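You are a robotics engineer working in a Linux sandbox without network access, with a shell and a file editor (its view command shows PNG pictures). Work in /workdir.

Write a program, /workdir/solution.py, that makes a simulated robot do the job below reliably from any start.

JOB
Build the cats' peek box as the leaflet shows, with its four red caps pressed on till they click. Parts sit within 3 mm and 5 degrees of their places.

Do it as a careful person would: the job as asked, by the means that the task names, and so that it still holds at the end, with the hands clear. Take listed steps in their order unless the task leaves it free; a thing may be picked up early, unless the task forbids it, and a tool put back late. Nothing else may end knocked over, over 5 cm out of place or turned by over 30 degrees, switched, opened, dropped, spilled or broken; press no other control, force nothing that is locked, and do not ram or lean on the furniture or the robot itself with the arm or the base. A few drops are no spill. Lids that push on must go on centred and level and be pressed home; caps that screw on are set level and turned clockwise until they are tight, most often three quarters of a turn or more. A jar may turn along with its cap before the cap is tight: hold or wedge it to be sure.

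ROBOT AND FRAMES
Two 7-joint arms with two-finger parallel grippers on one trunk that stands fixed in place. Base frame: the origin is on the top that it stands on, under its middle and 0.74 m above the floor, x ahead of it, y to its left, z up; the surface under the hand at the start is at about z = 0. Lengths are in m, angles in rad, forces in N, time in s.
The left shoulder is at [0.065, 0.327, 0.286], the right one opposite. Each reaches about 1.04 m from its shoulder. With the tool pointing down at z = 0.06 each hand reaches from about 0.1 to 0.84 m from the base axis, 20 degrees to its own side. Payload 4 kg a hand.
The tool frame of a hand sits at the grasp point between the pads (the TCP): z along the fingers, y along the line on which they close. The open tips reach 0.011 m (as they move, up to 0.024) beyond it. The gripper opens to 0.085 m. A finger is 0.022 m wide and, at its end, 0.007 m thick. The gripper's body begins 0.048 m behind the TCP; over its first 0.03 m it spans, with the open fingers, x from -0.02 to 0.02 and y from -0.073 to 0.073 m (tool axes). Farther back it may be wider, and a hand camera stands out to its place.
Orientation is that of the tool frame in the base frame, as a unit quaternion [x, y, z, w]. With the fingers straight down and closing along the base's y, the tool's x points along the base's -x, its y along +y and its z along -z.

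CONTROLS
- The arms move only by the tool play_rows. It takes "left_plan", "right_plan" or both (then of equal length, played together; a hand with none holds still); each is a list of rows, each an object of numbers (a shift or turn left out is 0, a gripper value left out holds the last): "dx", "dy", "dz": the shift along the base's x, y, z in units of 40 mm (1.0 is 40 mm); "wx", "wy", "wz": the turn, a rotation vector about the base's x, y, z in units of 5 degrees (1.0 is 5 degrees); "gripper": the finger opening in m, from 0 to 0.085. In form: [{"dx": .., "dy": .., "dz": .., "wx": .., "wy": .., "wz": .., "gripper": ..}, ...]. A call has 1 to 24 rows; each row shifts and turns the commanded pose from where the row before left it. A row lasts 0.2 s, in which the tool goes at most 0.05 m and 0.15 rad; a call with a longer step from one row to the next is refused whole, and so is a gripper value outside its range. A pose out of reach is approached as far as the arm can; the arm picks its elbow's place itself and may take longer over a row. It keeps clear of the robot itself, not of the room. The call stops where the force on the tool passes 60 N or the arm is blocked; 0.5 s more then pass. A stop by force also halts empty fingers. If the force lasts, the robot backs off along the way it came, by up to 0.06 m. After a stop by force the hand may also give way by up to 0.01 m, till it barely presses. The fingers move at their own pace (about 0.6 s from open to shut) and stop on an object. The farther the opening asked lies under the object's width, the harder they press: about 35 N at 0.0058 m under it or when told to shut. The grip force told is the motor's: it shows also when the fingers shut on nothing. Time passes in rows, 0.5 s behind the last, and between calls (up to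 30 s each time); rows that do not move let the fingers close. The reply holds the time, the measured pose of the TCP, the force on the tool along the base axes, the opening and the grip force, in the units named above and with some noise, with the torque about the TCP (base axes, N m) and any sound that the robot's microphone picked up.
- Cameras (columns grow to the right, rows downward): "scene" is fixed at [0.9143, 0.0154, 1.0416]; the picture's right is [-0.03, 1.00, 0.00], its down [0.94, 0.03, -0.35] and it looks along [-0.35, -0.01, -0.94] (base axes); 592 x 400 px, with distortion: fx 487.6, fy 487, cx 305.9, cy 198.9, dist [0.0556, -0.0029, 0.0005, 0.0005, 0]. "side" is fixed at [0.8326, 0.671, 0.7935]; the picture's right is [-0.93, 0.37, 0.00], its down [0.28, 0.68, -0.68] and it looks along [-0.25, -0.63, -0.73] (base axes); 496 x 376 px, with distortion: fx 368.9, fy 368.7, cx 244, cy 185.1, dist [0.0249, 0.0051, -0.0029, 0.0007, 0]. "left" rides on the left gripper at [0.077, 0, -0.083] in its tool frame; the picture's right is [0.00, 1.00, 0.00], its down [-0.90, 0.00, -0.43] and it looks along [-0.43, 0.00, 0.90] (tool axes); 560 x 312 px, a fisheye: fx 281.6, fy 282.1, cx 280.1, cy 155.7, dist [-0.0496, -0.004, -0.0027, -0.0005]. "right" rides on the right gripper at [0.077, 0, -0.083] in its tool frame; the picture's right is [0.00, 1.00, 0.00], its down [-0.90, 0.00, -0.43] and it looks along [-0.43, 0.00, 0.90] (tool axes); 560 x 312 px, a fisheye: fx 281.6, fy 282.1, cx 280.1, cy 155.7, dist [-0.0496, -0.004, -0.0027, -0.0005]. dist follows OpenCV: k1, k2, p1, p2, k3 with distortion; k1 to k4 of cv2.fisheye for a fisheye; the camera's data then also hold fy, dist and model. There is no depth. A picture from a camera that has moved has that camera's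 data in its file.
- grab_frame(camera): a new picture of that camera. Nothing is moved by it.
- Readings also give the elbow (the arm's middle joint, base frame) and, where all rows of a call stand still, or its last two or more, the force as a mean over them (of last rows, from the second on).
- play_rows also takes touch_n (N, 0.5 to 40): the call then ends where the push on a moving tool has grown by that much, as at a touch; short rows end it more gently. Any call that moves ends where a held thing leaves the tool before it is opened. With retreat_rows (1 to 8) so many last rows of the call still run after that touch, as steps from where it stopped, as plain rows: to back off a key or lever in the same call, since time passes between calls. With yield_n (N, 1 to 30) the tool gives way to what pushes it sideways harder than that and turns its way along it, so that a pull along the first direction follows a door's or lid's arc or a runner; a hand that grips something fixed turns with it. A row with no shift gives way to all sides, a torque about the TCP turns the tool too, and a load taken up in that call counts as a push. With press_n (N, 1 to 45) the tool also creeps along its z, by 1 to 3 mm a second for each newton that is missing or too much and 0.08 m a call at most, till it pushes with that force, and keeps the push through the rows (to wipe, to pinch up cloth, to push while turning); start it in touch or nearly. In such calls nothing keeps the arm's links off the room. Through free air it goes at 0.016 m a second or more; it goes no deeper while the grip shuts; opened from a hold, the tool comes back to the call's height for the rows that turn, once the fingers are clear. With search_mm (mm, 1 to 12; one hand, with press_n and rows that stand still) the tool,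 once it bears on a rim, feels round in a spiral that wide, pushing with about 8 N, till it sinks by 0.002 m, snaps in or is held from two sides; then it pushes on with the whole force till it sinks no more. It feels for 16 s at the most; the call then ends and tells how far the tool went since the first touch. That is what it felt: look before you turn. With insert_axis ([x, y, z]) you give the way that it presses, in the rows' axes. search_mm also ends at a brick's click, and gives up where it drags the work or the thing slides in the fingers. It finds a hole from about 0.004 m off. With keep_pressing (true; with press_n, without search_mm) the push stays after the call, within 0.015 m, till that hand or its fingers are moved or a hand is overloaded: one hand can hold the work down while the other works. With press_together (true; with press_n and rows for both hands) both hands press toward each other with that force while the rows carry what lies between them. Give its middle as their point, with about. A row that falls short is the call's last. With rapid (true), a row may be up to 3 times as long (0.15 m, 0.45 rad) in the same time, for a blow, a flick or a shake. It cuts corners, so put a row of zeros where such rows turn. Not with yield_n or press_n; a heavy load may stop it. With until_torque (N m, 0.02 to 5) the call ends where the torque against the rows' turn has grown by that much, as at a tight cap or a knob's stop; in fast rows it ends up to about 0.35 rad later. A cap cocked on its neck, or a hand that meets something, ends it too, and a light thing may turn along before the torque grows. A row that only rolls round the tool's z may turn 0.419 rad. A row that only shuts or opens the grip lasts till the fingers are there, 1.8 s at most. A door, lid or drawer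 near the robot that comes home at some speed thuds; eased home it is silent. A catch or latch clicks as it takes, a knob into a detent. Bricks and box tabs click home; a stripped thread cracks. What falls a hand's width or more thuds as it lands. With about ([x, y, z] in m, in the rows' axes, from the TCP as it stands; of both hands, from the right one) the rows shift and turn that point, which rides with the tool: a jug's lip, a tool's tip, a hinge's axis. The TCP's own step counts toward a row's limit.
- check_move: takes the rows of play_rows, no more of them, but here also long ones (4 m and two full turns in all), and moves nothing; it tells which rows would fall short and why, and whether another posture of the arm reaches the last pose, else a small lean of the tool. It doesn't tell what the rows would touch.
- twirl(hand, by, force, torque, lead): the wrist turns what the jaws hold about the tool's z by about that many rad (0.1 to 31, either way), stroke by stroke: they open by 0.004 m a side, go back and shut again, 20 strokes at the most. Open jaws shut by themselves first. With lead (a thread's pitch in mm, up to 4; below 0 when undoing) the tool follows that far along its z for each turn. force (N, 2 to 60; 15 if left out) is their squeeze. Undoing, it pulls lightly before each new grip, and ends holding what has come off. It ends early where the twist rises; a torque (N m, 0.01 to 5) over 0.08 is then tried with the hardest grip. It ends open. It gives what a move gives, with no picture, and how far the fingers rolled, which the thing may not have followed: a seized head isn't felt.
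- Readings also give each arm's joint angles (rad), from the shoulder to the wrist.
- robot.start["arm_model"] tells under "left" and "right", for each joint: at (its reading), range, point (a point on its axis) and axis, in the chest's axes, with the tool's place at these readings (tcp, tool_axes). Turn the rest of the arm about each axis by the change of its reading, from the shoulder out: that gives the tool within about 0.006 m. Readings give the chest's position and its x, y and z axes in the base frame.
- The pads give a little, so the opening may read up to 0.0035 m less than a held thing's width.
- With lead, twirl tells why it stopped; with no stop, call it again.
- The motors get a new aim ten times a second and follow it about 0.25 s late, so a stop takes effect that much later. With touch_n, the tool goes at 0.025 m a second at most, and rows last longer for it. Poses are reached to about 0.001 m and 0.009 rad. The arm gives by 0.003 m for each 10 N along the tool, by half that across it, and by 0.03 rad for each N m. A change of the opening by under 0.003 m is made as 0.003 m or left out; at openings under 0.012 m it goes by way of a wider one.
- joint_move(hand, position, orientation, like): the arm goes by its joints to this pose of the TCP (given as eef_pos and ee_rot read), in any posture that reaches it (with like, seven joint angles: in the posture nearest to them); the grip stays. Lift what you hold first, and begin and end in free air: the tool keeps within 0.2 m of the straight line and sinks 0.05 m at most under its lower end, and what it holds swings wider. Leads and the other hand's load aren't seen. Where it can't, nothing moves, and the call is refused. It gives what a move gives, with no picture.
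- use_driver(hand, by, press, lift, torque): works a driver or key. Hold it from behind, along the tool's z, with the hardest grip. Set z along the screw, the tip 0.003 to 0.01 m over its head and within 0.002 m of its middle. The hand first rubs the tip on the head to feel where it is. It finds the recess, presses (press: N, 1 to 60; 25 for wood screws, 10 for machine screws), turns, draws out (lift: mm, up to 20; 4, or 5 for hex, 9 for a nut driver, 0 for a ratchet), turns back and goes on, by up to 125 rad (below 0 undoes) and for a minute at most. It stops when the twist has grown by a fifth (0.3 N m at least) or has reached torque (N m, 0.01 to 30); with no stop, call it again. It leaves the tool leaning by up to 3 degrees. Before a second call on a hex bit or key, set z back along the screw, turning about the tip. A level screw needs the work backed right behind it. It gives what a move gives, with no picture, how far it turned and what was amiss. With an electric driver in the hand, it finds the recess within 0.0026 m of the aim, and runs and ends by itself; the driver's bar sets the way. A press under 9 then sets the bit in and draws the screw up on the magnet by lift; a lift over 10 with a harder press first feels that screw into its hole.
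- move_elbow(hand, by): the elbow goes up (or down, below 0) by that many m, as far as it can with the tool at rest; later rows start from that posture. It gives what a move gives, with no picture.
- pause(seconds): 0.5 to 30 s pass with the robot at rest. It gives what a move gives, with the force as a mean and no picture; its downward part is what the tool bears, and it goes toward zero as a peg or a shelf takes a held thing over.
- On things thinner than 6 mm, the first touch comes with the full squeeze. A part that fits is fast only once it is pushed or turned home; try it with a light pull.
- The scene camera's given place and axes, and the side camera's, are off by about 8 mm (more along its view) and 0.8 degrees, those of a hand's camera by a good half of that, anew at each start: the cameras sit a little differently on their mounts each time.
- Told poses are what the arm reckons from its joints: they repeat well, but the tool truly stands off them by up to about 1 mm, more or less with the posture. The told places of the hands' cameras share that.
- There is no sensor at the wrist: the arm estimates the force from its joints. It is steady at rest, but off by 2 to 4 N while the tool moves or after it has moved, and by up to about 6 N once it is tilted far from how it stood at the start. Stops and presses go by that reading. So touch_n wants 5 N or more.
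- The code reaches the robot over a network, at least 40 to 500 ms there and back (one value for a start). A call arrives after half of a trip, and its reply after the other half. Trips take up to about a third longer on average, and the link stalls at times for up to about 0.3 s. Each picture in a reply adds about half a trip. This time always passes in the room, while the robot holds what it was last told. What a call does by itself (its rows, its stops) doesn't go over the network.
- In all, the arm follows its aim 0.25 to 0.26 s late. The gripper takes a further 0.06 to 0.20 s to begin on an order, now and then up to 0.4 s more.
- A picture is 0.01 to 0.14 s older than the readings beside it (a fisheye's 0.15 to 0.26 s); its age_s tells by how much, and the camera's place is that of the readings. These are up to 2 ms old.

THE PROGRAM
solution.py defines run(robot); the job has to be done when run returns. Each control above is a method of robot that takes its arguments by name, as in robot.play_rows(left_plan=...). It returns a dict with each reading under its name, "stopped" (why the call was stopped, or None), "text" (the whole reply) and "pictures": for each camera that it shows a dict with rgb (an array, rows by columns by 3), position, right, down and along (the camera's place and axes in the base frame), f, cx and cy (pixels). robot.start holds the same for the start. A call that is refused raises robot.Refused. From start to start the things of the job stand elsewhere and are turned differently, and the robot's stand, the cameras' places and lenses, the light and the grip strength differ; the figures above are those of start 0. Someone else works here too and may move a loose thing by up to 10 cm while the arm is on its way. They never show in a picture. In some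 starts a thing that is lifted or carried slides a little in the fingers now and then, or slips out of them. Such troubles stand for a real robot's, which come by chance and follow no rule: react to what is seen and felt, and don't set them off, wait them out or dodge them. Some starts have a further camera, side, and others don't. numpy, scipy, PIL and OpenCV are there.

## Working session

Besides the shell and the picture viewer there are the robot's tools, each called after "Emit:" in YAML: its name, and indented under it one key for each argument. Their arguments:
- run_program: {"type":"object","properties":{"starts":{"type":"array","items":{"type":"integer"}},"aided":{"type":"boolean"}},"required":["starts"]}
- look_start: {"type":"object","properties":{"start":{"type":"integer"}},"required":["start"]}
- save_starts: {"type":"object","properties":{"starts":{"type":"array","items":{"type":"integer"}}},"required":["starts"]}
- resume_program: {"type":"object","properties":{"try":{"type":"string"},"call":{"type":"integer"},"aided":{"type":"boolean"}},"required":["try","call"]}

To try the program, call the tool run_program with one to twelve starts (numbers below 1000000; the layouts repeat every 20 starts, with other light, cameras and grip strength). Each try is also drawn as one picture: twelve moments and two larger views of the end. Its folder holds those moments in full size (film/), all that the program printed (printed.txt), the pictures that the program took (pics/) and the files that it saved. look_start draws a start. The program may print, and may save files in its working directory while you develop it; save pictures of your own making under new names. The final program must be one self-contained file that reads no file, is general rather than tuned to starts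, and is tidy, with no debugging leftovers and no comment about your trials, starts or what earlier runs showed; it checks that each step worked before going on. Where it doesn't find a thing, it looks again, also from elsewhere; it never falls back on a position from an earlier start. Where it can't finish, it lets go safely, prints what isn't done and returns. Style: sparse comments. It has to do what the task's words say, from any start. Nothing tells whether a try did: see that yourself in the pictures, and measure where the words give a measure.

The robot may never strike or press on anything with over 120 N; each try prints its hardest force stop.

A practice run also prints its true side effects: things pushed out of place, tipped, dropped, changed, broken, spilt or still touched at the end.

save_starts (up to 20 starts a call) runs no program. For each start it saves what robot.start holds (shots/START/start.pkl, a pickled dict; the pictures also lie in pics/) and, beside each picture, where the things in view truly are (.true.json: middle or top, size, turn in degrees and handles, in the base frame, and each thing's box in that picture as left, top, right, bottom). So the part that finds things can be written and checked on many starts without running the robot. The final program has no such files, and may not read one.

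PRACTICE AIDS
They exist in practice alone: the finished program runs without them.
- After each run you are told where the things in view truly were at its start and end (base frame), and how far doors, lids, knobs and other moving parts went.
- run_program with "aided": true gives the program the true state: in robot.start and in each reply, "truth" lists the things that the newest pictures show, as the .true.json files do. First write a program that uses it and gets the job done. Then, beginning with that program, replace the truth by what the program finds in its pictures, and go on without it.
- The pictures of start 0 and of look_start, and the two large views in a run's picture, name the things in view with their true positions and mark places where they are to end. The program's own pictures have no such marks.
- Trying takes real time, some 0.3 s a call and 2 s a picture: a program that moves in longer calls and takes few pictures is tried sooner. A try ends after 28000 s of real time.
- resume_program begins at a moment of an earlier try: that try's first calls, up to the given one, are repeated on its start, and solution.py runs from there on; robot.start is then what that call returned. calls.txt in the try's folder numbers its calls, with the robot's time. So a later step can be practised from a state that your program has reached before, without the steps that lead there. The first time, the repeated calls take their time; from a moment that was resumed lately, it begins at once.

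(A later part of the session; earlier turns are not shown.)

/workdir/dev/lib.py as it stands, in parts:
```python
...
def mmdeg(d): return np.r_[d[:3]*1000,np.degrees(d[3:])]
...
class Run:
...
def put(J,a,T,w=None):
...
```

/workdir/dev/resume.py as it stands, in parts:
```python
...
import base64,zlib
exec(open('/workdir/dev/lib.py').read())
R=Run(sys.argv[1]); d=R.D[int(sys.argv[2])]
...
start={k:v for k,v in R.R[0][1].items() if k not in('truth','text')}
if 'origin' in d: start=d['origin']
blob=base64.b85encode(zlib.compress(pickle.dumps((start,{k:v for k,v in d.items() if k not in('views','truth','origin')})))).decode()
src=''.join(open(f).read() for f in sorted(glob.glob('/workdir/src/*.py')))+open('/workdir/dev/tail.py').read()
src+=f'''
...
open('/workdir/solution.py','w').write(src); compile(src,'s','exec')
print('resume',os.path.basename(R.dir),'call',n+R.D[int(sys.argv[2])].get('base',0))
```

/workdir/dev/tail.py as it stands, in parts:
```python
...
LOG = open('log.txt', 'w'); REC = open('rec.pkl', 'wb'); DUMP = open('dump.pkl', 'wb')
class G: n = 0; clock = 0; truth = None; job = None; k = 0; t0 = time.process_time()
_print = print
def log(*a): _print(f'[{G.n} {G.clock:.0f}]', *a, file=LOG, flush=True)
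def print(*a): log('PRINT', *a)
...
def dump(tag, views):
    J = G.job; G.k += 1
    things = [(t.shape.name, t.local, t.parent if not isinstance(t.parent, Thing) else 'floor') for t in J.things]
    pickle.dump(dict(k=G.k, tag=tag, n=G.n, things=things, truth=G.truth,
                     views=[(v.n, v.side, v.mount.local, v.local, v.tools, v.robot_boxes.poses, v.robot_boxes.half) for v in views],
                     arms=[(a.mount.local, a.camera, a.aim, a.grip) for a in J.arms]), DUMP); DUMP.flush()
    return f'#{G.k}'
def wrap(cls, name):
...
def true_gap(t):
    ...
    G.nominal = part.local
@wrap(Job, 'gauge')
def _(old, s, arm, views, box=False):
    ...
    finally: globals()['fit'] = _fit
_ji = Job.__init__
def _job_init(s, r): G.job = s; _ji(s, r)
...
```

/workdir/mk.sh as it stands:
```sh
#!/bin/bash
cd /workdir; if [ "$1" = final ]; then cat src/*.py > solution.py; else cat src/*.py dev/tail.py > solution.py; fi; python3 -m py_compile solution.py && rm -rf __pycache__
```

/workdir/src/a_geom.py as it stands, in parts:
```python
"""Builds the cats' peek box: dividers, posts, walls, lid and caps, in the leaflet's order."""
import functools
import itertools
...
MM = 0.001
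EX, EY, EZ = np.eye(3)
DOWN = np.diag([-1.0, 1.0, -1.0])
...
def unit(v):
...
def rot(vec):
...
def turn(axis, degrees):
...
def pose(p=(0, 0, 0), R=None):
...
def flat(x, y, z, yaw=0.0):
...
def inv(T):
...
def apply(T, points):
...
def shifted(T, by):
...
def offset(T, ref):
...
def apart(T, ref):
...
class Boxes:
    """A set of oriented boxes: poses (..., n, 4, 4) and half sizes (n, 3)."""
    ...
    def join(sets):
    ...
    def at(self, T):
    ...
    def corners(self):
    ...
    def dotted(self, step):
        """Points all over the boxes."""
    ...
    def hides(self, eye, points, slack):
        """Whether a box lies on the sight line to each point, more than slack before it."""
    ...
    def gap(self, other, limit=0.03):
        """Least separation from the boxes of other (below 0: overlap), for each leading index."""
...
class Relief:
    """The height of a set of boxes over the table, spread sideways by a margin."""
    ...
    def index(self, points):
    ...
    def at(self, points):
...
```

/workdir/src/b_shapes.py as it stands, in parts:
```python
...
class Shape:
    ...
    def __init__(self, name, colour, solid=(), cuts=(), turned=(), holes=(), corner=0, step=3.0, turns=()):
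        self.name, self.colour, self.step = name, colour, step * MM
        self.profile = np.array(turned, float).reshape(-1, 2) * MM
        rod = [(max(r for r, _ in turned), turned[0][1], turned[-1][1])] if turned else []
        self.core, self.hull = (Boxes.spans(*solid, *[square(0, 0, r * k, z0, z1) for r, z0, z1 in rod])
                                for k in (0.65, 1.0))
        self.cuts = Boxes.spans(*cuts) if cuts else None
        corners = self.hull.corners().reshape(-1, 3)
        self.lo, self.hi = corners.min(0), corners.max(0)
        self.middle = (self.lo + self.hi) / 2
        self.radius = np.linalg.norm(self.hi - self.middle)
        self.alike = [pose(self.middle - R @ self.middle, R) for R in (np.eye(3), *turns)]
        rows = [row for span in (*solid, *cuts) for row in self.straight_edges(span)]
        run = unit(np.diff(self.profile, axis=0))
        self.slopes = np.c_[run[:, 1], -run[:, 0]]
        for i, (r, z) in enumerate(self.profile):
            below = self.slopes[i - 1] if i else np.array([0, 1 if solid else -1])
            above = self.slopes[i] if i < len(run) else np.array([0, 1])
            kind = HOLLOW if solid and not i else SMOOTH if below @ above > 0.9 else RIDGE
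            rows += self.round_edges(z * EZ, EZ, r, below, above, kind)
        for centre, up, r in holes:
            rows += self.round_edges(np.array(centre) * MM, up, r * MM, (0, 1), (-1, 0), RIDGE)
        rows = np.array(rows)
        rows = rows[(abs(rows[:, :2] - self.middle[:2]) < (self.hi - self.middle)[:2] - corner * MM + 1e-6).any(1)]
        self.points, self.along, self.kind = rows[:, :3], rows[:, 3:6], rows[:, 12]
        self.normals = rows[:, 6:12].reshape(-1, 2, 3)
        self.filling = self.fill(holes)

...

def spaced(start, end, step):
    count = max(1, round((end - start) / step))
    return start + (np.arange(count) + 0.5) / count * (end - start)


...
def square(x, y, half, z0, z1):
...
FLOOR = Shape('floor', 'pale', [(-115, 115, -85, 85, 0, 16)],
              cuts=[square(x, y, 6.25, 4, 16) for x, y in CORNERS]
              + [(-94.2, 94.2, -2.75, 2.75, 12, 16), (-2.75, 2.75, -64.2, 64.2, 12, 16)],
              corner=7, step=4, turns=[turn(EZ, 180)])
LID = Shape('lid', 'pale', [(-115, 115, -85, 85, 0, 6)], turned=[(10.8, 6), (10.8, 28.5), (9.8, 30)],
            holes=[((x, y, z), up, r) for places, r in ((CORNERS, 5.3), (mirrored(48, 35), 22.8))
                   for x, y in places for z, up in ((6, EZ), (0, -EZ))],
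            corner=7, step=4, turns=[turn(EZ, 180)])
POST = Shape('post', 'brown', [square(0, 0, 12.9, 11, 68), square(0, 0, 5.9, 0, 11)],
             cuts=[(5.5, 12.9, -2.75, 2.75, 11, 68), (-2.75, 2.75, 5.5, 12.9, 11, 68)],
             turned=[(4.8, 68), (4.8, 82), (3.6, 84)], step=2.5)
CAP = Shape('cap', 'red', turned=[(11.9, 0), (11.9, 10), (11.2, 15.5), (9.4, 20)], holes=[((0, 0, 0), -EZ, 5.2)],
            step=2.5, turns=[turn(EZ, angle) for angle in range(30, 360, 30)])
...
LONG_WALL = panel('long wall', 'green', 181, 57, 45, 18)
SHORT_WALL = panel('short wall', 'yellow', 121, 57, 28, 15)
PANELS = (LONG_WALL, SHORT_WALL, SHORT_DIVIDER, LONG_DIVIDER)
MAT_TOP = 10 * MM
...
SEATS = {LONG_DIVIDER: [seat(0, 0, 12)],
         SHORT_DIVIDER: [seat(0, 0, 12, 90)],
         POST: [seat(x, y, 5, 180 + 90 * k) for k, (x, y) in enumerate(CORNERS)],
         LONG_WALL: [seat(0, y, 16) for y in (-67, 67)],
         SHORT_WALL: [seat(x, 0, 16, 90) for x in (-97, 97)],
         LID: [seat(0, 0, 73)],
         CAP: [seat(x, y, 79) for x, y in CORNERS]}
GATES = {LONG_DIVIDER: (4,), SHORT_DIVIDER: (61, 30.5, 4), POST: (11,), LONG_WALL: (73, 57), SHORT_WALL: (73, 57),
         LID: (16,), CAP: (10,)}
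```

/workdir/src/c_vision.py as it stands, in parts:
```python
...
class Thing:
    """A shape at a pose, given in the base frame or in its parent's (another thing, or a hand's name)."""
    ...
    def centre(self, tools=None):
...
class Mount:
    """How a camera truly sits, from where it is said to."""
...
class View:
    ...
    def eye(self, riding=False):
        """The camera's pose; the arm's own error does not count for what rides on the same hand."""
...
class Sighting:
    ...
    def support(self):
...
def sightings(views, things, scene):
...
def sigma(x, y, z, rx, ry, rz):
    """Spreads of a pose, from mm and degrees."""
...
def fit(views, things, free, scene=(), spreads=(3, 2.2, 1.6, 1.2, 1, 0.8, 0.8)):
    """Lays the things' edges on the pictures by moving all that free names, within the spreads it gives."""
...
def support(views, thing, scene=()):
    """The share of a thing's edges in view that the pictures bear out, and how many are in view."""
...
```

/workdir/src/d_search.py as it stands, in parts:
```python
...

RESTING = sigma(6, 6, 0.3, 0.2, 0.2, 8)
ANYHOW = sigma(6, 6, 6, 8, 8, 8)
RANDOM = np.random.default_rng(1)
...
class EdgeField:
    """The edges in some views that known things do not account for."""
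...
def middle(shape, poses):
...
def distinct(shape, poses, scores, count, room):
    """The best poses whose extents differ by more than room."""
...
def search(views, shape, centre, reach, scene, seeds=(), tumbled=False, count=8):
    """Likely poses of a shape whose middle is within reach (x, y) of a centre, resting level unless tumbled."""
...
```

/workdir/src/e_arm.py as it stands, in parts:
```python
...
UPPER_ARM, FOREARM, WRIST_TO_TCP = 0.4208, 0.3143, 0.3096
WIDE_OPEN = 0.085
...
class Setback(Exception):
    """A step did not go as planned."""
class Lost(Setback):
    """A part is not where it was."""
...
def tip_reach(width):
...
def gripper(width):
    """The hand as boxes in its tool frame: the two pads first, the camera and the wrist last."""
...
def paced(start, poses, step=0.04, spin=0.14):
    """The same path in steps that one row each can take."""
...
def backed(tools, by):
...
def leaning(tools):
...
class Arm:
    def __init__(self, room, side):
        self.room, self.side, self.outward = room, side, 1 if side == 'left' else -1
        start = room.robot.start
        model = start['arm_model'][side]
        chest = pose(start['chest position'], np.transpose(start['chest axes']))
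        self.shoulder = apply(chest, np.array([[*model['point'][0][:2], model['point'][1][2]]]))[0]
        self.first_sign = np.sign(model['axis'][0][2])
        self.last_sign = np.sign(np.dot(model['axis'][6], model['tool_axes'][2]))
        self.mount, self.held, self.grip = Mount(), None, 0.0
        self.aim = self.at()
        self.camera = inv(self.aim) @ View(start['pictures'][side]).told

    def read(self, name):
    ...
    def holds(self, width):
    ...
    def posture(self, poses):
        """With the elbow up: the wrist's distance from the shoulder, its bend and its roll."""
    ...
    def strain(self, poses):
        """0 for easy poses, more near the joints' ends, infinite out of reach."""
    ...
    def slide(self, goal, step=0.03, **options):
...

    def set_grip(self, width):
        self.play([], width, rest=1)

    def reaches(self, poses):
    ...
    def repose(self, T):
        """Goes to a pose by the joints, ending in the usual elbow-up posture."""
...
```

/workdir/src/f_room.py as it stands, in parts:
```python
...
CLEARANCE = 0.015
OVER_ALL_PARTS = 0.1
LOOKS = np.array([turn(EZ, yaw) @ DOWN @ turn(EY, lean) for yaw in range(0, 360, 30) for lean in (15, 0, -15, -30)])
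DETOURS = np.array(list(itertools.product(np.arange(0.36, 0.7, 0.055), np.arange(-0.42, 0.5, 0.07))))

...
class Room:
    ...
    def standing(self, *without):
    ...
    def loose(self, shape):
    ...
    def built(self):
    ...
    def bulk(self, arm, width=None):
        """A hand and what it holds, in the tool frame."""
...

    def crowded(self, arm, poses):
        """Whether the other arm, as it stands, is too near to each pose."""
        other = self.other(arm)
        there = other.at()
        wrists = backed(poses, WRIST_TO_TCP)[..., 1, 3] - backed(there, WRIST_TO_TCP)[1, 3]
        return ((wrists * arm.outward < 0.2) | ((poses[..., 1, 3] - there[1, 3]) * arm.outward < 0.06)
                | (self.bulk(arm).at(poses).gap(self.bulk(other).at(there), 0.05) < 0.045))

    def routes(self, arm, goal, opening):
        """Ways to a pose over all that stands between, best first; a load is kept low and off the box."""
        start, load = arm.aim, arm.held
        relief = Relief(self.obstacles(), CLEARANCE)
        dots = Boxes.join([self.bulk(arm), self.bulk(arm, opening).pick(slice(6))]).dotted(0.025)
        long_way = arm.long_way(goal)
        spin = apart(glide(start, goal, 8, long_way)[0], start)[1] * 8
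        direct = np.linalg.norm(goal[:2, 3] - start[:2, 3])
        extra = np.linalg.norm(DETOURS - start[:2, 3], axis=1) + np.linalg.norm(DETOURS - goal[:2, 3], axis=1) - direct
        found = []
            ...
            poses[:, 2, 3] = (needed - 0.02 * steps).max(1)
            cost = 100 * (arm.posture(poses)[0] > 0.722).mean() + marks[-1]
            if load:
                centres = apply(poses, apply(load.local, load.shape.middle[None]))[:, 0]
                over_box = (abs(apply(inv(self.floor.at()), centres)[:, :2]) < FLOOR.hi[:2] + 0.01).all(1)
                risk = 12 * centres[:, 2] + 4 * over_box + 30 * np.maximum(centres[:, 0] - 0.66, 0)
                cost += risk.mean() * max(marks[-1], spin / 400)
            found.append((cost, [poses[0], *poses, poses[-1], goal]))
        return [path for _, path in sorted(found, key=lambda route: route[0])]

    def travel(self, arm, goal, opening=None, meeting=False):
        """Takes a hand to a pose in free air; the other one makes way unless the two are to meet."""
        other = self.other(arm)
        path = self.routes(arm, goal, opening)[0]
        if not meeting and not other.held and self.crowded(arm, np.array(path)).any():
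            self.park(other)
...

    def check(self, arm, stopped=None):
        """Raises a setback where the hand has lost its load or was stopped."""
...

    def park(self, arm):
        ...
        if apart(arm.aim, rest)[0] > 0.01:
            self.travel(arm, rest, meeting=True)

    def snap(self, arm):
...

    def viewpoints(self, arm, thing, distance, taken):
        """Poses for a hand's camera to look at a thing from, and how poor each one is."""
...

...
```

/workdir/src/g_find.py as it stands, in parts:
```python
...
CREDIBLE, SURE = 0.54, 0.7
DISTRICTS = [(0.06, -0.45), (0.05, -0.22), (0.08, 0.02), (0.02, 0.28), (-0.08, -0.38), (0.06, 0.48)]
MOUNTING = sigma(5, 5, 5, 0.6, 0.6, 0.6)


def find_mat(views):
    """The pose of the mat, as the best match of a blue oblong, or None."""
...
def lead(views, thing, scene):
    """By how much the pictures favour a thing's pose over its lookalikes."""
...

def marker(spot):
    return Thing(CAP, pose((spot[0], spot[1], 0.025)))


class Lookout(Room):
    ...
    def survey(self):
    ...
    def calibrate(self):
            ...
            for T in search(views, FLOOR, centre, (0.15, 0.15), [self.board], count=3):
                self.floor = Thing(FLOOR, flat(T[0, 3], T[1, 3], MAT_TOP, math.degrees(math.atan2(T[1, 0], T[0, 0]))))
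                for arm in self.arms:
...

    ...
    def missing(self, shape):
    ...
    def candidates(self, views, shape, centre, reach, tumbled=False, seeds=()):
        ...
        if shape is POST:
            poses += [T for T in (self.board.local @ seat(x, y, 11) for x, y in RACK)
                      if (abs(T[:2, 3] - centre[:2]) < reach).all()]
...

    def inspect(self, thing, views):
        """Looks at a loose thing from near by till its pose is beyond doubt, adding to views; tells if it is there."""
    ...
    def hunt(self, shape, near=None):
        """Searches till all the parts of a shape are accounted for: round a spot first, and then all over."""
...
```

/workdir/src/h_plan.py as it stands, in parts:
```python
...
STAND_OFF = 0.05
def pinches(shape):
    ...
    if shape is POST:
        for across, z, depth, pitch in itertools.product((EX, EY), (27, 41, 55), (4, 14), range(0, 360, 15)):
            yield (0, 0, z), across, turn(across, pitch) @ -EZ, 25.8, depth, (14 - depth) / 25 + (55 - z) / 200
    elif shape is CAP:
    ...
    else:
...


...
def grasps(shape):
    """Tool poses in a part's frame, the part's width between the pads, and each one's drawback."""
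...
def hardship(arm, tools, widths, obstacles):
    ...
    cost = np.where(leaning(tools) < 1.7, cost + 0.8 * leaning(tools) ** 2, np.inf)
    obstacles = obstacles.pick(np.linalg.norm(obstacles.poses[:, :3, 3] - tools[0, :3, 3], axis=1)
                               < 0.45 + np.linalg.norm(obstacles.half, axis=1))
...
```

View /workdir/v.png

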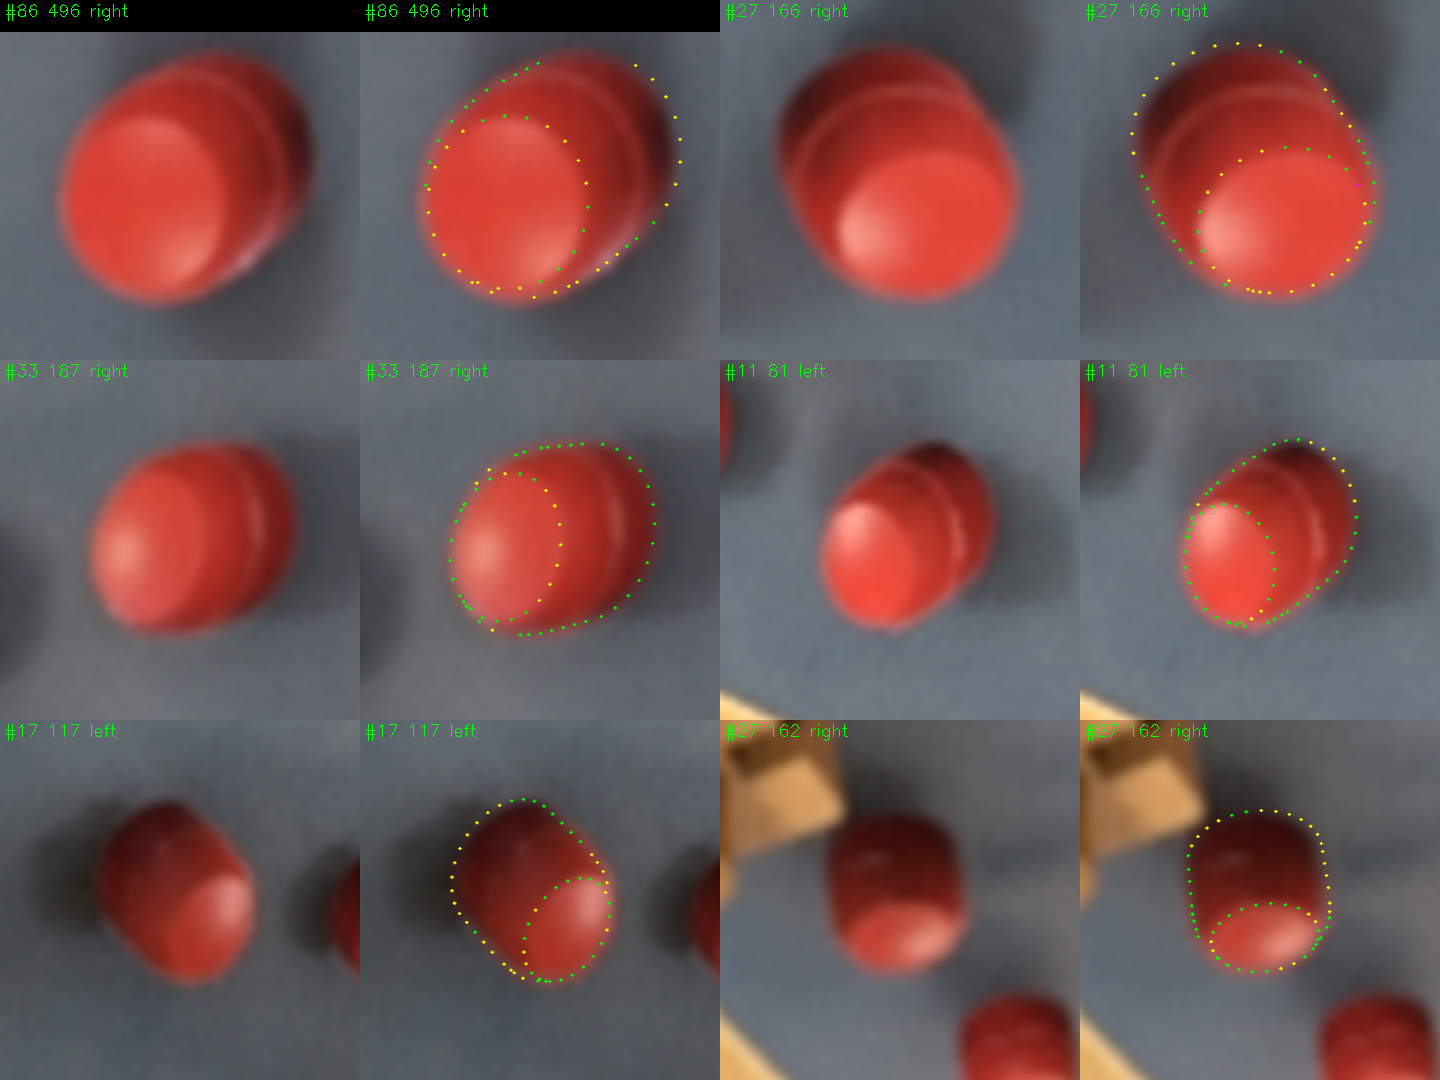

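```bash
cd /workdir && cp -r src src_v1 && python3 - <<'EOF'
def sub(f,a,b,n=1):
    s=open(f).read(); assert s.count(a)>=1,(f,a); open(f,'w').write(s.replace(a,b) if n==0 else s.replace(a,b,n))
f='src/b_shapes.py'
sub(f,"""[square(0, 0, 12.9, 11, 68), square(0, 0, 5.9, 0, 11)],
             cuts=[(5.5, 12.9, -2.75, 2.75, 11, 68), (-2.75, 2.75, 5.5, 12.9, 11, 68)],
             turned=[(4.8, 68), (4.8, 82), (3.6, 84)], step=2.5)""","""[square(0, 0, 12.7, 11.5, 69.5), square(0, 0, 5.9, 0, 11.5)],
             cuts=[(6, 12.7, -2.7, 2.7, 11.5, 69.5), (-2.7, 2.7, 6, 12.7, 11.5, 69.5)],
             turned=[(4.8, 69.5), (4.8, 82), (3.6, 84.5)], step=2.5)""")
sub(f,"turned=[(11.9, 0), (11.9, 10), (11.2, 15.5), (9.4, 20)]","turned=[(11.7, 0), (11.7, 11), (11.2, 14.8), (9.2, 18.5)]")
sub(f,"seat(x, y, 5, 180","seat(x, y, 4.5, 180")
sub(f,"seat(0, 0, 73)","seat(0, 0, 74)")
sub(f,"seat(x, y, 79)","seat(x, y, 80)")
sub(f,"""POST: (11,), LONG_WALL: (73, 57), SHORT_WALL: (73, 57),
         LID: (16,), CAP: (10,)}""","""POST: (11.5,),
         LONG_WALL: (73, 58, 30), SHORT_WALL: (73, 58, 30), LID: (15,), CAP: (9,)}""")
sub(f,"""        self.alike = [""","""        across = (self.lo, self.hi) if solid else np.zeros((2, 3))
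        self.marks = np.array([(a[0], b[1], c[2]) for a in across for b in across for c in (self.lo, self.hi)])
        self.alike = [""")
sub(f,"""def spaced(start""","""def misfit(shape, T, place):
    \"\"\"How far a part's corners lie from those of a place, whichever way round it may sit there.\"\"\"
    ways = apply(place @ np.array(shape.alike), shape.marks)
    return np.linalg.norm(apply(T, shape.marks) - ways, axis=-1).max(1).min()


def spaced(start""")
f='src/d_search.py'
sub(f,"RESTING = sigma(6, 6, 0.3, 0.2, 0.2, 8)\n","")
sub(f,"0.0395","0.0405")
sub('src/g_find.py',"seat(x, y, 11)","seat(x, y, 10.5)")
sub('src/h_plan.py',"(27, 41, 55)","(28, 42, 56)"); sub('src/h_plan.py',"(55 - z)","(56 - z)")

f='src/f_room.py'
sub(f,"LOOKS = np.array([turn(EZ, yaw) @ DOWN @ turn(EY, lean) for yaw in range(0, 360, 30) for lean in (15, 0, -15, -30)])",
"""LOOKS = np.array([turn(EZ, yaw) @ DOWN @ turn(EY, lean)
                  for yaw in range(0, 360, 30) for lean in (70, 55, 15, 0, -15, -30, -45)])""")
s=open(f).read()
a=s.index("    def crowded("); b=s.index("    def routes(")
s=s[:a]+'''    def leeway(self, arm, poses, sinking=0.0):
        """The gap from a hand at each pose to the other hand, which may yet sink by so much."""
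        other = self.other(arm)
        there = Boxes.join(self.bulk(other).at(shifted(other.at(), -by * EZ)) for by in {0, sinking / 2, sinking})
        return self.bulk(arm).at(poses).gap(there, 0.05)

    def crowded(self, arm, poses, sinking=0.0):
        """Whether the other arm is too near to each pose."""
        there = self.other(arm).at()
        wrists = backed(poses, WRIST_TO_TCP)[..., 1, 3] - backed(there, WRIST_TO_TCP)[1, 3]
        return ((wrists * arm.outward < 0.2) | ((poses[..., 1, 3] - there[1, 3]) * arm.outward < 0.03)
                | (self.leeway(arm, poses, sinking) < 0.035))

'''+s[b:]
a=s.index("    def travel("); b=s.index("    def check(")
s=s[:a]+'''    def travel(self, arm, goal, opening=None, make_way=True):
        """Takes a hand to a pose in free air; the other one makes way if it is empty."""
        other = self.other(arm)
        path = self.route(arm, goal, opening)
        if make_way and not other.held and self.crowded(arm, path).any():
            self.park(other)
        if other.held and self.leeway(arm, path[2:]).min() < 0.015:
            raise Setback(f'the {other.side} hand is in the way')
        if not arm.reaches(path):
            high = shifted(goal, max(0, 0.25 - goal[2, 3]) * EZ)
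            self.check(arm, arm.slide(shifted(arm.aim, max(0, 0.25 - arm.aim[2, 3]) * EZ)))
            arm.repose(high if np.isfinite(arm.strain(high)) else path[-2])
            path = self.route(arm, goal, opening)
        self.check(arm, arm.play(paced(arm.aim, path), opening, rest=2))
        shift, angle = apart(arm.at(), goal)
        if shift > 0.008 or angle > 3:
            raise Setback(f'the {arm.side} hand fell short of its goal')

'''+s[b:]
s=s.replace('''    def routes(self, arm, goal, opening):
        """Ways to a pose over all that stands between, best first; a load is kept low and off the box."""''','''    def route(self, arm, goal, opening):
        """A way to a pose over all that stands between; a load is kept low, and off the box and the table's edge."""''')
s=s.replace("        return [path for _, path in sorted(found, key=lambda route: route[0])]","        return np.array(min(found, key=lambda way: way[0])[1])")
s=s.replace("self.travel(arm, rest, meeting=True)","self.travel(arm, rest, make_way=False)")
a=s.index("    def viewpoints(")
s=s[:a]+'''    def viewpoints(self, arm, thing, distance, taken, sinking):
        """Poses for a hand's camera to look at a thing from, and how poor each one is."""
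        other, T = self.other(arm), shifted(thing.at(self.tools()), -sinking / 2 * EZ)
        target = middle(thing.shape, T)
        R = np.repeat(LOOKS, 4, 0)
        far = np.tile([1, 1.25, 1.55, 1.9], len(LOOKS))
        rays = R @ arm.camera[:3, 2]
        eyes = target - rays * distance * far[:, None]
        tools = np.array([pose(eye - r @ arm.camera[:3, 3], r) for eye, r in zip(eyes, R)])
        roll = arm.posture(tools)[2] - arm.posture(arm.aim)[2]
        cost = (arm.strain(tools) + 2.5 * (far - 1) + leaning(tools) + 0.15 * abs(roll)
                + np.linalg.norm(tools[:, :3, 3] - arm.aim[:3, 3], axis=1))
        faces = 1 / (thing.shape.hi - thing.shape.lo)
        cost += 2 * (1 - abs(rays @ T[:3, :3]) @ faces / np.linalg.norm(faces))
        for view in taken:
            cost += 3 * np.exp((rays @ unit(target - view.eye()[:3, 3]) - 1) * 5)
        blockers = [self.limits] + [t.shape.core.at(t.at()) for t in self.standing(thing)]
        if other.held:
            blockers.append(gripper(other.width()).at(shifted(other.at(), -sinking / 2 * EZ)))
        blockers = Boxes.join(blockers)
        cost += 4 * np.mean([blockers.hides(spot, eyes, 0) for spot in apply(T, thing.shape.filling[:12])], 0)
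        hands = gripper(arm.width()).at(tools)
        unfit = (hands.gap(self.obstacles()) < 0.025) | (hands.corners()[..., 2].min((1, 2)) < OVER_ALL_PARTS + 0.005)
        crowded = self.crowded(arm, tools, sinking)
        cost = np.where(unfit | crowded & bool(other.held), np.inf, cost + 0.4 * crowded)
        return [(c, arm, tool) for c, tool in zip(cost, tools) if np.isfinite(c)]

    def look_at(self, thing, distance, taken=(), arms=None, sinking=0.0):
        """A new picture of a thing, from a side that the views taken so far lack."""
        options = [option for arm in arms or self.arms if not arm.held
                   for option in self.viewpoints(arm, thing, distance, taken, sinking)]
        for _, arm, tool in sorted(options, key=lambda option: option[0])[:8]:
            with contextlib.suppress(Setback):
                self.travel(arm, tool)
                return self.snap(arm)
        raise Setback(f'there is no view of the {thing.shape.name}')

    def look_round(self, thing, distance, count, arms=None):
        views = []
        for _ in range(count):
            views.append(self.look_at(thing, distance, views, arms))
        return views
'''
open(f,'w').write(s)
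sub('src/a_geom.py',"import functools","import contextlib\nimport functools")

f='src/g_find.py'
s=open(f).read()
s+='''
    def register(self, views, *without):
        """Lays the box on some views, with a little play for each arm's reckoning; gives its support."""
        things = [t for t in self.built() if t not in without]
        free = {self.floor: sigma(3, 3, 0.5, 0.05, 0.05, 1), **{view: ARM_ERROR for view in views}}
        fit(views, things, free, self.things, (4, 3, 2.2, 1.6, 1.2, 1, 0.8))
        return pooled_support(views, things, self.things)

    def sits(self, part, views):
        """Whether the views show a part of the box on its seat, or too little of it to doubt that."""
        trial, scene = Thing(part.shape, part.at()), self.standing(part)
        fit(views, [trial], {trial: sigma(2, 2, 3, 1, 1, 2)}, scene)
        share, seen = support(views, trial, scene)
        return seen < 12 or (share > CREDIBLE and misfit(part.shape, trial.local, part.at()) < SEATED
                             and lead(views, trial, scene) > -10)

    def review(self):
        """Looks the box over: finds it again if it has moved, and takes the parts that do not sit for loose ones."""
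        views = self.look_round(marker(self.floor.centre()), 0.27, 4)
        if self.register(views) < CREDIBLE:
            scene = [t for t in self.standing() if t not in self.built()]
            places = [T @ way for T in search(views, FLOOR, self.floor.centre(), (0.12, 0.12), scene, count=4)
                      for way in FLOOR.alike]
            tried = []
            for T in [self.floor.local] + [T for T in places if apart(T, self.floor.local)[1] < 90]:
                self.floor.local = on_mat(T)
                for view in views:
                    view.local = np.eye(4)
                tried.append((self.register(views), self.floor.local))
            self.floor.local = max(tried, key=lambda trial: trial[0])[1]
            self.register(views)
        for part in self.built():
            if part.shape in SEATS and not self.sits(part, views):
                part.parent, part.local = None, part.at()
'''
s=s.replace("MOUNTING = sigma(5, 5, 5, 0.6, 0.6, 0.6)\n","MOUNTING = sigma(5, 5, 5, 0.6, 0.6, 0.6)\nARM_ERROR = sigma(1.5, 1.5, 1.5, 0.25, 0.25, 0.25)\nSEATED = 0.0022\n")
s=s.replace("def marker(spot):","""def on_mat(T):
    return flat(T[0, 3], T[1, 3], MAT_TOP, math.degrees(math.atan2(T[1, 0], T[0, 0])))


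def marker(spot):""")
s=s.replace("Thing(FLOOR, flat(T[0, 3], T[1, 3], MAT_TOP, math.degrees(math.atan2(T[1, 0], T[0, 0]))))","Thing(FLOOR, on_mat(T))")
open(f,'w').write(s)
f='src/c_vision.py'
s=open(f).read()
s+='''

def pooled_support(views, things, scene):
    total = sum((np.array(s.support()) for s in sightings(views, things, scene)), np.zeros(2))
    return total[0] / (total[1] + 5)
'''
open(f,'w').write(s)

f='src/h_plan.py'
sub(f,"""    obstacles = obstacles.pick(""","""    for failed in arm.failures:
        cost += 1.5 * np.exp(-(np.linalg.norm(tools[:, :3, 3] - failed[:3, 3], axis=1) / 0.02) ** 2
                             - (np.linalg.norm(tools[:, :3, :3] - failed[:3, :3], axis=(1, 2)) / 0.6) ** 2)
    obstacles = obstacles.pick(""")
sub('src/e_arm.py',"self.mount, self.held, self.grip = Mount(), None, 0.0","self.mount, self.held, self.grip, self.failures = Mount(), None, 0.0, []")
EOF
cat > src/i_job.py <<'EOF'


# ---------------------------------------------------------------- handling

DITHERS = np.array([(0, 0), (0, 0), (0, 0.6), (0, -0.6), (0.7, 0), (-0.7, 0), (0.8, 0.8), (-0.8, -0.8), (-0.8, 0.8),
                    (0.8, -0.8), (0, 1.4), (0, -1.4), (1.6, 0), (-1.6, 0)]) * MM


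class Handler(Planner):
    """Takes parts, passes them from hand to hand, and puts them down."""

    def opening(self, part, tool, width):
        """The opening that leaves the fingers most room on both of their sides."""
        obstacles, way = self.obstacles(part), np.array([backed(tool, by) for by in (0, 0.015, 0.03, STAND_OFF)])
        options = np.minimum(width + np.array([0.026, 0.02, 0.015, 0.01]), WIDE_OPEN)
        return max(options, key=lambda w: np.minimum(gripper(w).at(way).gap(obstacles), (w - width) / 2).sum())

    def pick(self, part, arm, g):
        G, width = (column[g] for column in grasps(part.shape)[:2])
        opening = self.opening(part, part.local @ G, width)
        self.travel(arm, backed(part.local @ G, STAND_OFF), opening)
        view, scene, before = self.snap(arm), self.standing(part), part.local
        fit([view], [part], {part: sigma(2, 2, 0.5, 0.3, 0.3, 1.5)}, scene)
        share, seen = support([view], part, scene)
        if share < 0.4 and seen > 15:
            part.local = before
            raise Setback(f'the {part.shape.name} is not where it was')
        goal = part.local @ G
        stopped = arm.slide(backed(goal, 0.025), touch_n=8)
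        if not stopped:
            stopped = arm.steer(goal, 0.005, rest=1, touch_n=7)
        if apart(arm.at(), goal)[0] > 0.003:
            arm.slide(backed(arm.aim, STAND_OFF))
            raise Setback(f'the fingers could not get round the {part.shape.name}')
        if stopped:
            arm.slide(backed(arm.aim, 0.5 * MM))
        self.take(arm, part, G, width, opening)
        up = part.at(self.tools())[:3, 2] * np.sign(part.at(self.tools())[2, 2])
        self.check(arm, arm.slide(shifted(arm.aim, 0.018 * (up if up[2] > 0.9 else EZ)), 0.006, touch_n=15))

    def take(self, arm, part, G, width, opening):
        arm.set_grip(0)
        if not arm.holds(width):
            arm.set_grip(opening)
            arm.slide(backed(arm.aim, STAND_OFF))
            raise Setback(f'the fingers missed the {part.shape.name}')
        arm.held, arm.grip = part, arm.width()
        part.parent, part.local = arm.side, inv(G)

    def release(self, arm):
        part, arm.held = arm.held, None
        part.parent, part.local = None, part.at(self.tools())
        arm.set_grip(self.opening(part, arm.at(), arm.grip))
        arm.slide(backed(arm.aim, STAND_OFF), 0.017, rest=2)

    def hand_over(self, part, meeting, taker, g):
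        giver = self.other(taker)
        G, width = (column[g] for column in grasps(part.shape)[:2])
        self.park(taker)
        self.travel(giver, meeting @ inv(part.local))
        self.travel(taker, backed(part.at(self.tools()) @ G, 0.09), width + 0.018)
        for by in (0.04, 0):
            view = self.snap(taker)
            self.gauge(giver, [self.snap(giver), view])
            goal = view.told @ view.mount.local @ inv(view.eye()) @ part.at(self.tools()) @ G
            stopped = taker.steer(backed(goal, by), 0.005, rest=2, touch_n=8)
            if stopped or not giver.holds(giver.grip):
                taker.slide(backed(taker.aim, 0.08))
                self.check(giver, stopped)
        self.take(taker, part, G, width, width + 0.018)
        giver.held = None
        giver.set_grip(giver.grip + 0.018)
        giver.slide(backed(giver.aim, 0.09), 0.02)
        self.park(giver)
        self.check(taker)

    def gauge(self, arm, views, box=False):
        """Measures how a part sits in a hand, and with box where that stands, both as this hand reckons."""
        part = arm.held
        play = sigma(3, 0.5, 4, 0.4, 3, 0.4) if part.shape in (POST, *PANELS) else sigma(3, 0.5, 4, 1.5, 3, 2)
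        free = {part: play, **{view: ARM_ERROR for view in views if view.side != arm.side}}
        things = [part] + self.built() * box
        if box:
            self.floor.local = on_mat(self.floor.local)
            free[self.floor] = sigma(3, 3, 1, 0.15, 0.15, 1)
        fit(views, things, free, self.things, (5, 4, 3, 2.2, 1.6, 1.2, 1, 0.8, 0.8))
        if support(views, part, self.things)[0] < CREDIBLE:
            jolts = RANDOM.normal(size=(5000, 6)) * sigma(5, 0.3, 6, 0.3, 12, 0.3)
            guesses = np.array([pose(jolt[:3], rot(jolt[3:])) for jolt in jolts]) @ part.local
            scores = EdgeField(views, self.standing()).scores(part.shape, views[0].tools[arm.side] @ guesses, 2.0, 90)
            trials = [Thing(part.shape, T, arm.side)
                      for T in (part.local, *guesses[distinct(part.shape, guesses, scores, 5, 0.004)])]
            for trial in trials[1:]:
                fit(views, [trial], {trial: play}, self.standing())
            part.local = max(trials, key=lambda trial: support(views, trial, self.standing())[0]).local
            fit(views, things, free, self.things)
        if box and pooled_support(views, self.built(), self.things) < 0.45:
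            raise Setback('the box is not as it was')

    def set_down(self, arm):
        """Lowers what a hand holds on to free ground, and lets go of it there."""
        self.check(arm)
        spots = np.c_[DETOURS, np.full(len(DETOURS), arm.aim[2, 3])]
        tools = np.array([pose(spot, arm.aim[:3, :3]) for spot in spots])
        points = apply(tools, self.bulk(arm).dotted(0.025))
        tools[:, 2, 3] += (Relief(self.obstacles(), CLEARANCE).at(points) - points[..., 2]).max(1)
        cost = arm.strain(tools) + 50 * tools[:, 2, 3] + np.linalg.norm(spots - arm.aim[:3, 3], axis=1)
        goal = tools[cost.argmin()]
        self.travel(arm, shifted(goal, CLEARANCE * EZ))
        arm.slide(shifted(goal, -0.02 * EZ), 0.003, touch_n=6)
        self.release(arm)


# ---------------------------------------------------------------- fitting a part

class Fitting:
    """Brings a held part down on to its seat, watched by both hands' cameras."""

    def __init__(self, job, arm, seat):
        self.job, self.arm, self.part, self.seat = job, arm, arm.held, seat
        self.cameras = [arm]

    def place(self):
        return self.job.floor.at() @ self.seat

    def goal(self, height, aside=(0, 0)):
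        return shifted(self.place() @ pose(np.r_[aside, 0]), height * EZ) @ inv(self.part.local)

    def heights(self):
        """How high each corner of the part is over its place."""
        marks = self.part.shape.marks
        return (apply(self.part.at(self.job.tools()), marks) - apply(self.place(), marks))[:, 2]

    def measure(self):
        self.job.check(self.arm)
        self.job.gauge(self.arm, [self.job.snap(arm) for arm in self.cameras], box=True)

    def lower(self, height, aside=(0, 0), step=0.002, force=6):
        stopped = self.arm.steer(self.goal(height, aside), step, rest=2, touch_n=force)
        self.job.check(self.arm)
        return stopped

    def carry_out(self):
        job, arm, shape = self.job, self.arm, self.part.shape
        gates = np.array(GATES[shape]) * MM
        hover = gates[0] + 0.018
        job.travel(arm, self.goal(hover))
        views = [job.snap(arm)]
        with contextlib.suppress(Setback):
            views.append(job.look_at(self.part, 0.19 + shape.radius / 3, views, [job.other(arm)], hover))
            self.cameras.append(job.other(arm))
        job.gauge(arm, views, box=True)
        self.lower(gates[0] + 0.009, step=0.005)
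        self.measure()
        for gate in gates:
            self.thread(gate)
        if shape is not CAP:
            self.send_home()

    def thread(self, gate):
        """Passes the height where the part has to thread in; where it catches, lifts it and aims anew."""
        drift = np.zeros(2)
        for dither in DITHERS:
            for over, step in ((0.006, 0.004), (0.0025, 0.003), (-0.005, 0.002)):
                if self.heights().max() > gate + over and self.lower(gate + over, dither + drift, step):
                    break
            self.measure()
            heights = self.heights()
            if heights.max() < gate - 0.002:
                return
            if np.ptp(heights) > 0.002:
                drift = 0.8 * MM * unit(-(heights - heights.mean()) @ self.part.shape.marks[:, :2])
            self.job.check(self.arm, self.arm.slide(shifted(self.arm.aim, (gate + 0.009 - heights.mean()) * EZ), 0.005))
        raise Setback(f'the {self.part.shape.name} does not go in')

    def send_home(self):
        for force in (6, 10, 16):
            if self.heights().max() > 0.0012:
                self.lower(-0.0005 * force, force=force, step=0.003)
                self.measure()
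            if np.ptp(self.heights()) > 0.006:
                break
        if self.heights().mean() > 0.003:
            raise Setback(f'the {self.part.shape.name} does not go home')


# ---------------------------------------------------------------- the job

class Job(Handler):
    def open_seats(self, shape):
        taken = [middle(shape, t.local) for t in self.built() if t.shape is shape]
        return [s for s in SEATS[shape] if all(np.linalg.norm(middle(shape, s) - spot) > 0.02 for spot in taken)]

    def undone(self):
        return [shape for shape in SEATS if self.open_seats(shape)]

    def build(self):
        self.survey()
        self.known, setbacks, lost, doubtful = set(), 0, None, False
        while self.undone() and setbacks < 8:
            try:
                for arm in self.arms:
                    if arm.held:
                        self.set_down(arm)
                if doubtful:
                    self.review()
                if lost:
                    self.hunt(lost.shape, lost.near)
                lost, doubtful = None, False
                self.add(self.undone()[0])
                setbacks = 0
            except Setback as setback:
                print('Setback:', setback)
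                self.known.clear()
                setbacks, doubtful = setbacks + 1, True
                lost = setback if isinstance(setback, Lost) else lost

    def add(self, shape):
        """Fits one more part of a shape."""
        self.hunt(shape)
        views = []
        for part in self.loose(shape):
            if part not in self.known and not self.inspect(part, views):
                self.things.remove(part)
                raise Lost(shape, part.centre())
            self.known.add(part)
            for seat in self.open_seats(shape):
                if misfit(shape, part.local, self.floor.at() @ seat) < SEATED:
                    part.parent, part.local = self.floor, seat
                    return
        if not self.loose(shape):
            raise Setback(f'no {shape.name} is to be found')
        plan = self.plan(self.loose(shape), self.open_seats(shape))
        part, (arm, g) = plan.part, plan.holds[0]
        with self.attempt(arm, part.local @ grasps(shape)[0][g]):
            self.pick(part, arm, g)
            if plan.meeting is not None:
                self.hand_over(part, plan.meeting, *plan.holds[1])
        arm = plan.holds[-1][0]
        fitting = Fitting(self, arm, plan.seat)
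        with self.attempt(arm, fitting.goal(0)):
            fitting.carry_out()
        self.release(arm)
        if shape is CAP:
            self.press(arm, plan.seat)
        self.confirm(part, plan.seat)

    @contextlib.contextmanager
    def attempt(self, arm, tool):
        """Notes a hand's pose where it leads to a setback, so that the next plan prefers another."""
        try:
            yield
        except Setback as setback:
            if not isinstance(setback, Lost):
                arm.failures.append(tool)
            raise

    def confirm(self, part, seat):
        views = [self.snap(arm) for arm in self.arms]
        part.parent, part.local = self.floor, seat
        self.register(views, part)
        if not self.sits(part, views):
            part.parent, part.local = None, part.at()
            self.known.discard(part)

    def press(self, arm, seat):
        top = apply(self.floor.at() @ seat, CAP.hi[None] * EZ)[0]
        tools = np.array([pose(top - R[:, 2] * tip_reach(0), R) for R in LOOKS])
        cost = arm.strain(shifted(tools, 0.03 * EZ)) + 4 * leaning(tools) + [apart(T, arm.aim)[1] / 200 for T in tools]
        goal = tools[cost.argmin()]
        self.travel(arm, shifted(goal, 0.025 * EZ), 0)
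        arm.steer(shifted(goal, -0.003 * EZ), 0.004, touch_n=6)
        arm.play([], rest=10, press_n=45, insert_axis=[0, 0, -1])
        arm.slide(shifted(goal, STAND_OFF * EZ), 0.02, grip=0.045, rest=2)


def run(robot):
    job = Job(robot)
    try:
        job.build()
    except Setback as setback:
        print('Stopped:', setback)
    for arm in job.arms:
        with contextlib.suppress(Setback):
            if arm.held:
                job.set_down(arm)
            job.park(arm)
    print('Not done:', [shape.name for shape in job.undone()])
EOF
python3 - <<'EOF'
def sub(f,a,b):
    s=open(f).read(); assert s.count(a)==1,(f,a); open(f,'w').write(s.replace(a,b))
sub('/workdir/src/e_arm.py',"    def set_grip(","""    def steer(self, goal, step, **options):
        \"\"\"Slides to a pose, making up for how far the hand now stands off its aim.\"\"\"
        self.aim = self.at()
        return self.slide(goal, step, **options)

    def set_grip(""")
f='/workdir/dev/tail.py'; s=open(f).read()
a=s.index("@wrap(Job, 'gauge')"); b=s.index("_ji = Job.__init__")
s=s[:a]+'''def seat_err(s, arm): return mmdeg(offset(arm.held.at(s.tools()), s.floor.at() @ G.seat))
@wrap(Job, 'gauge')
def _(old, s, arm, views, box=False):
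    f = s.floor.local.copy()
    try: old(s, arm, views, box)
    finally: log('gauge', np.array([support([v], arm.held, s.things)[0] for v in views] + [pooled_support(views, s.built(), s.things)]), 'inhand', mmdeg(offset(arm.held.local, G.nominal)).round(1), 'floor', mmdeg(offset(s.floor.local, f))[[0, 1, 2, 5]].round(1),
        'obs', mmdeg(offset(views[-1].local, np.eye(4)))[:3].round(1), 'err', seat_err(s, arm).round(1) if box else '', dump('gauge', views))
@wrap(Fitting, 'lower')
def _(old, s, h, *a, **k):
    r = old(s, h, *a, **k); log('      lower', round(h * 1000, 1), np.round(np.array(a[0]) * 1000, 1) if a else '', seat_err(s.job, s.arm).round(1), s.arm.read('contact_force')); return r
@wrap(Fitting, 'thread')
def _(old, s, gate):
    n = G.k
    try: old(s, gate)
    finally: log('THREAD', s.part.shape.name, round(gate * 1000), 'tries', G.k - n)
@wrap(Job, 'sits')
def _(old, s, part, views):
    r = old(s, part, views); t, scene = Thing(part.shape, part.at()), s.standing(part); fit(views, [t], {t: sigma(2, 2, 3, 1, 1, 2)}, scene)
    log('sits', part.shape.name, r, mmdeg(offset(t.local, part.at())).round(1), 'misfit', round(misfit(part.shape, t.local, part.at()) * 1000, 1), np.array(support(views, t, scene)), 'lead', round(lead(views, t, scene)), true_gap(part), dump('sits', views)); return r
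@wrap(Job, 'register')
def _(old, s, views, *a):
    f = s.floor.local.copy(); r = old(s, views, *a); log('register', round(r, 2), mmdeg(offset(s.floor.local, f))[[0, 1, 2, 5]].round(1)); return r
@wrap(Job, 'press')
def _(old, s, arm, seat):
    _play = Arm.play
    def spy(a, *x, **k):
        r = _play(a, *x, **k); log('   press at', ((apply(a.at(), tip_reach(0) * EZ[None])[0] - (s.floor.at() @ seat)[:3, 3]) * 1000).round(1), a.read('contact_force'), r and r[:60]); return r
    Arm.play = spy
    try: return old(s, arm, seat)
    finally: Arm.play = _play
for _name in ('add', 'review', 'set_down', 'hand_over', 'hunt'):
    def _mk(name):
        @wrap(Job, name)
        def _(old, s, *a):
            if name != 'hunt' or s.missing(a[0]): log('==', name, getattr(a[0], 'name', '') if a else '', dump(name, []))
            return old(s, *a)
    _mk(_name)
'''+s[b:]
s=s.replace("arms=[(a.mount.local","origin=G.origin, arms=[(a.mount.local").replace("class G: n = 0;","class G: origin = None; n = 0;")
s=s.replace("'wb')\nclass","'wb')\nclass")
open(f,'w').write(s)
f='/workdir/dev/resume.py'; s=open(f).read(); s=s.replace("if 'origin' in d:","if d.get('origin'):")
s=s.replace("print('resume',os.path.basename(R.dir),'call',n+R.D[int(sys.argv[2])].get('base',0))","base=len(open(R.dir+'/calls.txt').readlines())-max(R.R)\nprint('resume',os.path.basename(R.dir),'call',n+base)")
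open(f,'w').write(s)
EOF
./mk.sh && cat > t.py <<'EOF'
exec(open('/workdir/dev/lib.py').read())
R=Run('012'); J,_=job(R,50); L,Rr=J.arms
p=J.plan(J.loose(POST),J.open_seats(POST)); G=grasps(POST)[0][p.holds[0][1]]
part=p.part; part.parent='right'; part.local=inv(G); Rr.held=part; put(J,Rr,shifted(J.floor.at()@p.seat@G,.029*EZ),.0258)
t=time.time(); o=sorted(J.viewpoints(L,part,.205,[],.029),key=lambda o:o[0]); print(len(o),time.time()-t)
for c,a,T in o[:8]: print(round(c,2),T[:3,3],T[:3,2],np.linalg.norm((T@a.camera)[:3,3]-part.centre(J.tools())).round(2), J.leeway(L,J.route(L,T,None)).min())
J,views=job(R,100); a=J.arms[0]; t=time.time(); l=a.held.local; J.gauge(a,views,True); print(time.time()-t,mmdeg(offset(a.held.local,l)),[support([v],a.held,J.things) for v in views])
EOF
python3 t.py
```

```text
18 0.11356496810913086
2.87 [0.36 0.12 0.22] [ 0.25 -0.43 -0.87] 0.31 0.0399839814630345
2.89 [0.43 0.17 0.17] [-0.   -0.71 -0.71] 0.31 0.05
3.34 [0.51 0.12 0.22] [-0.25 -0.43 -0.87] 0.31 0.0403279109674134
3.42 [0.53 0.14 0.17] [-0.35 -0.61 -0.71] 0.31 0.05
3.6 [0.43 0.2  0.26] [-0.   -0.5  -0.87] 0.38 0.05
3.71 [0.33 0.17 0.26] [ 0.25 -0.43 -0.87] 0.38 0.05
4.09 [0.35 0.12 0.31] [ 0.13 -0.22 -0.97] 0.38 0.05
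4.17 [0.54 0.17 0.26] [-0.25 -0.43 -0.87] 0.38 0.05
1.175560712814331 [-1.01 -0.15  7.33  0.1   7.42  0.13] [(np.float64(0.716358499621237), np.float64(81.89835137025943)), (np.float64(0.730843560451295), np.float64(106.97207679974952))]
```

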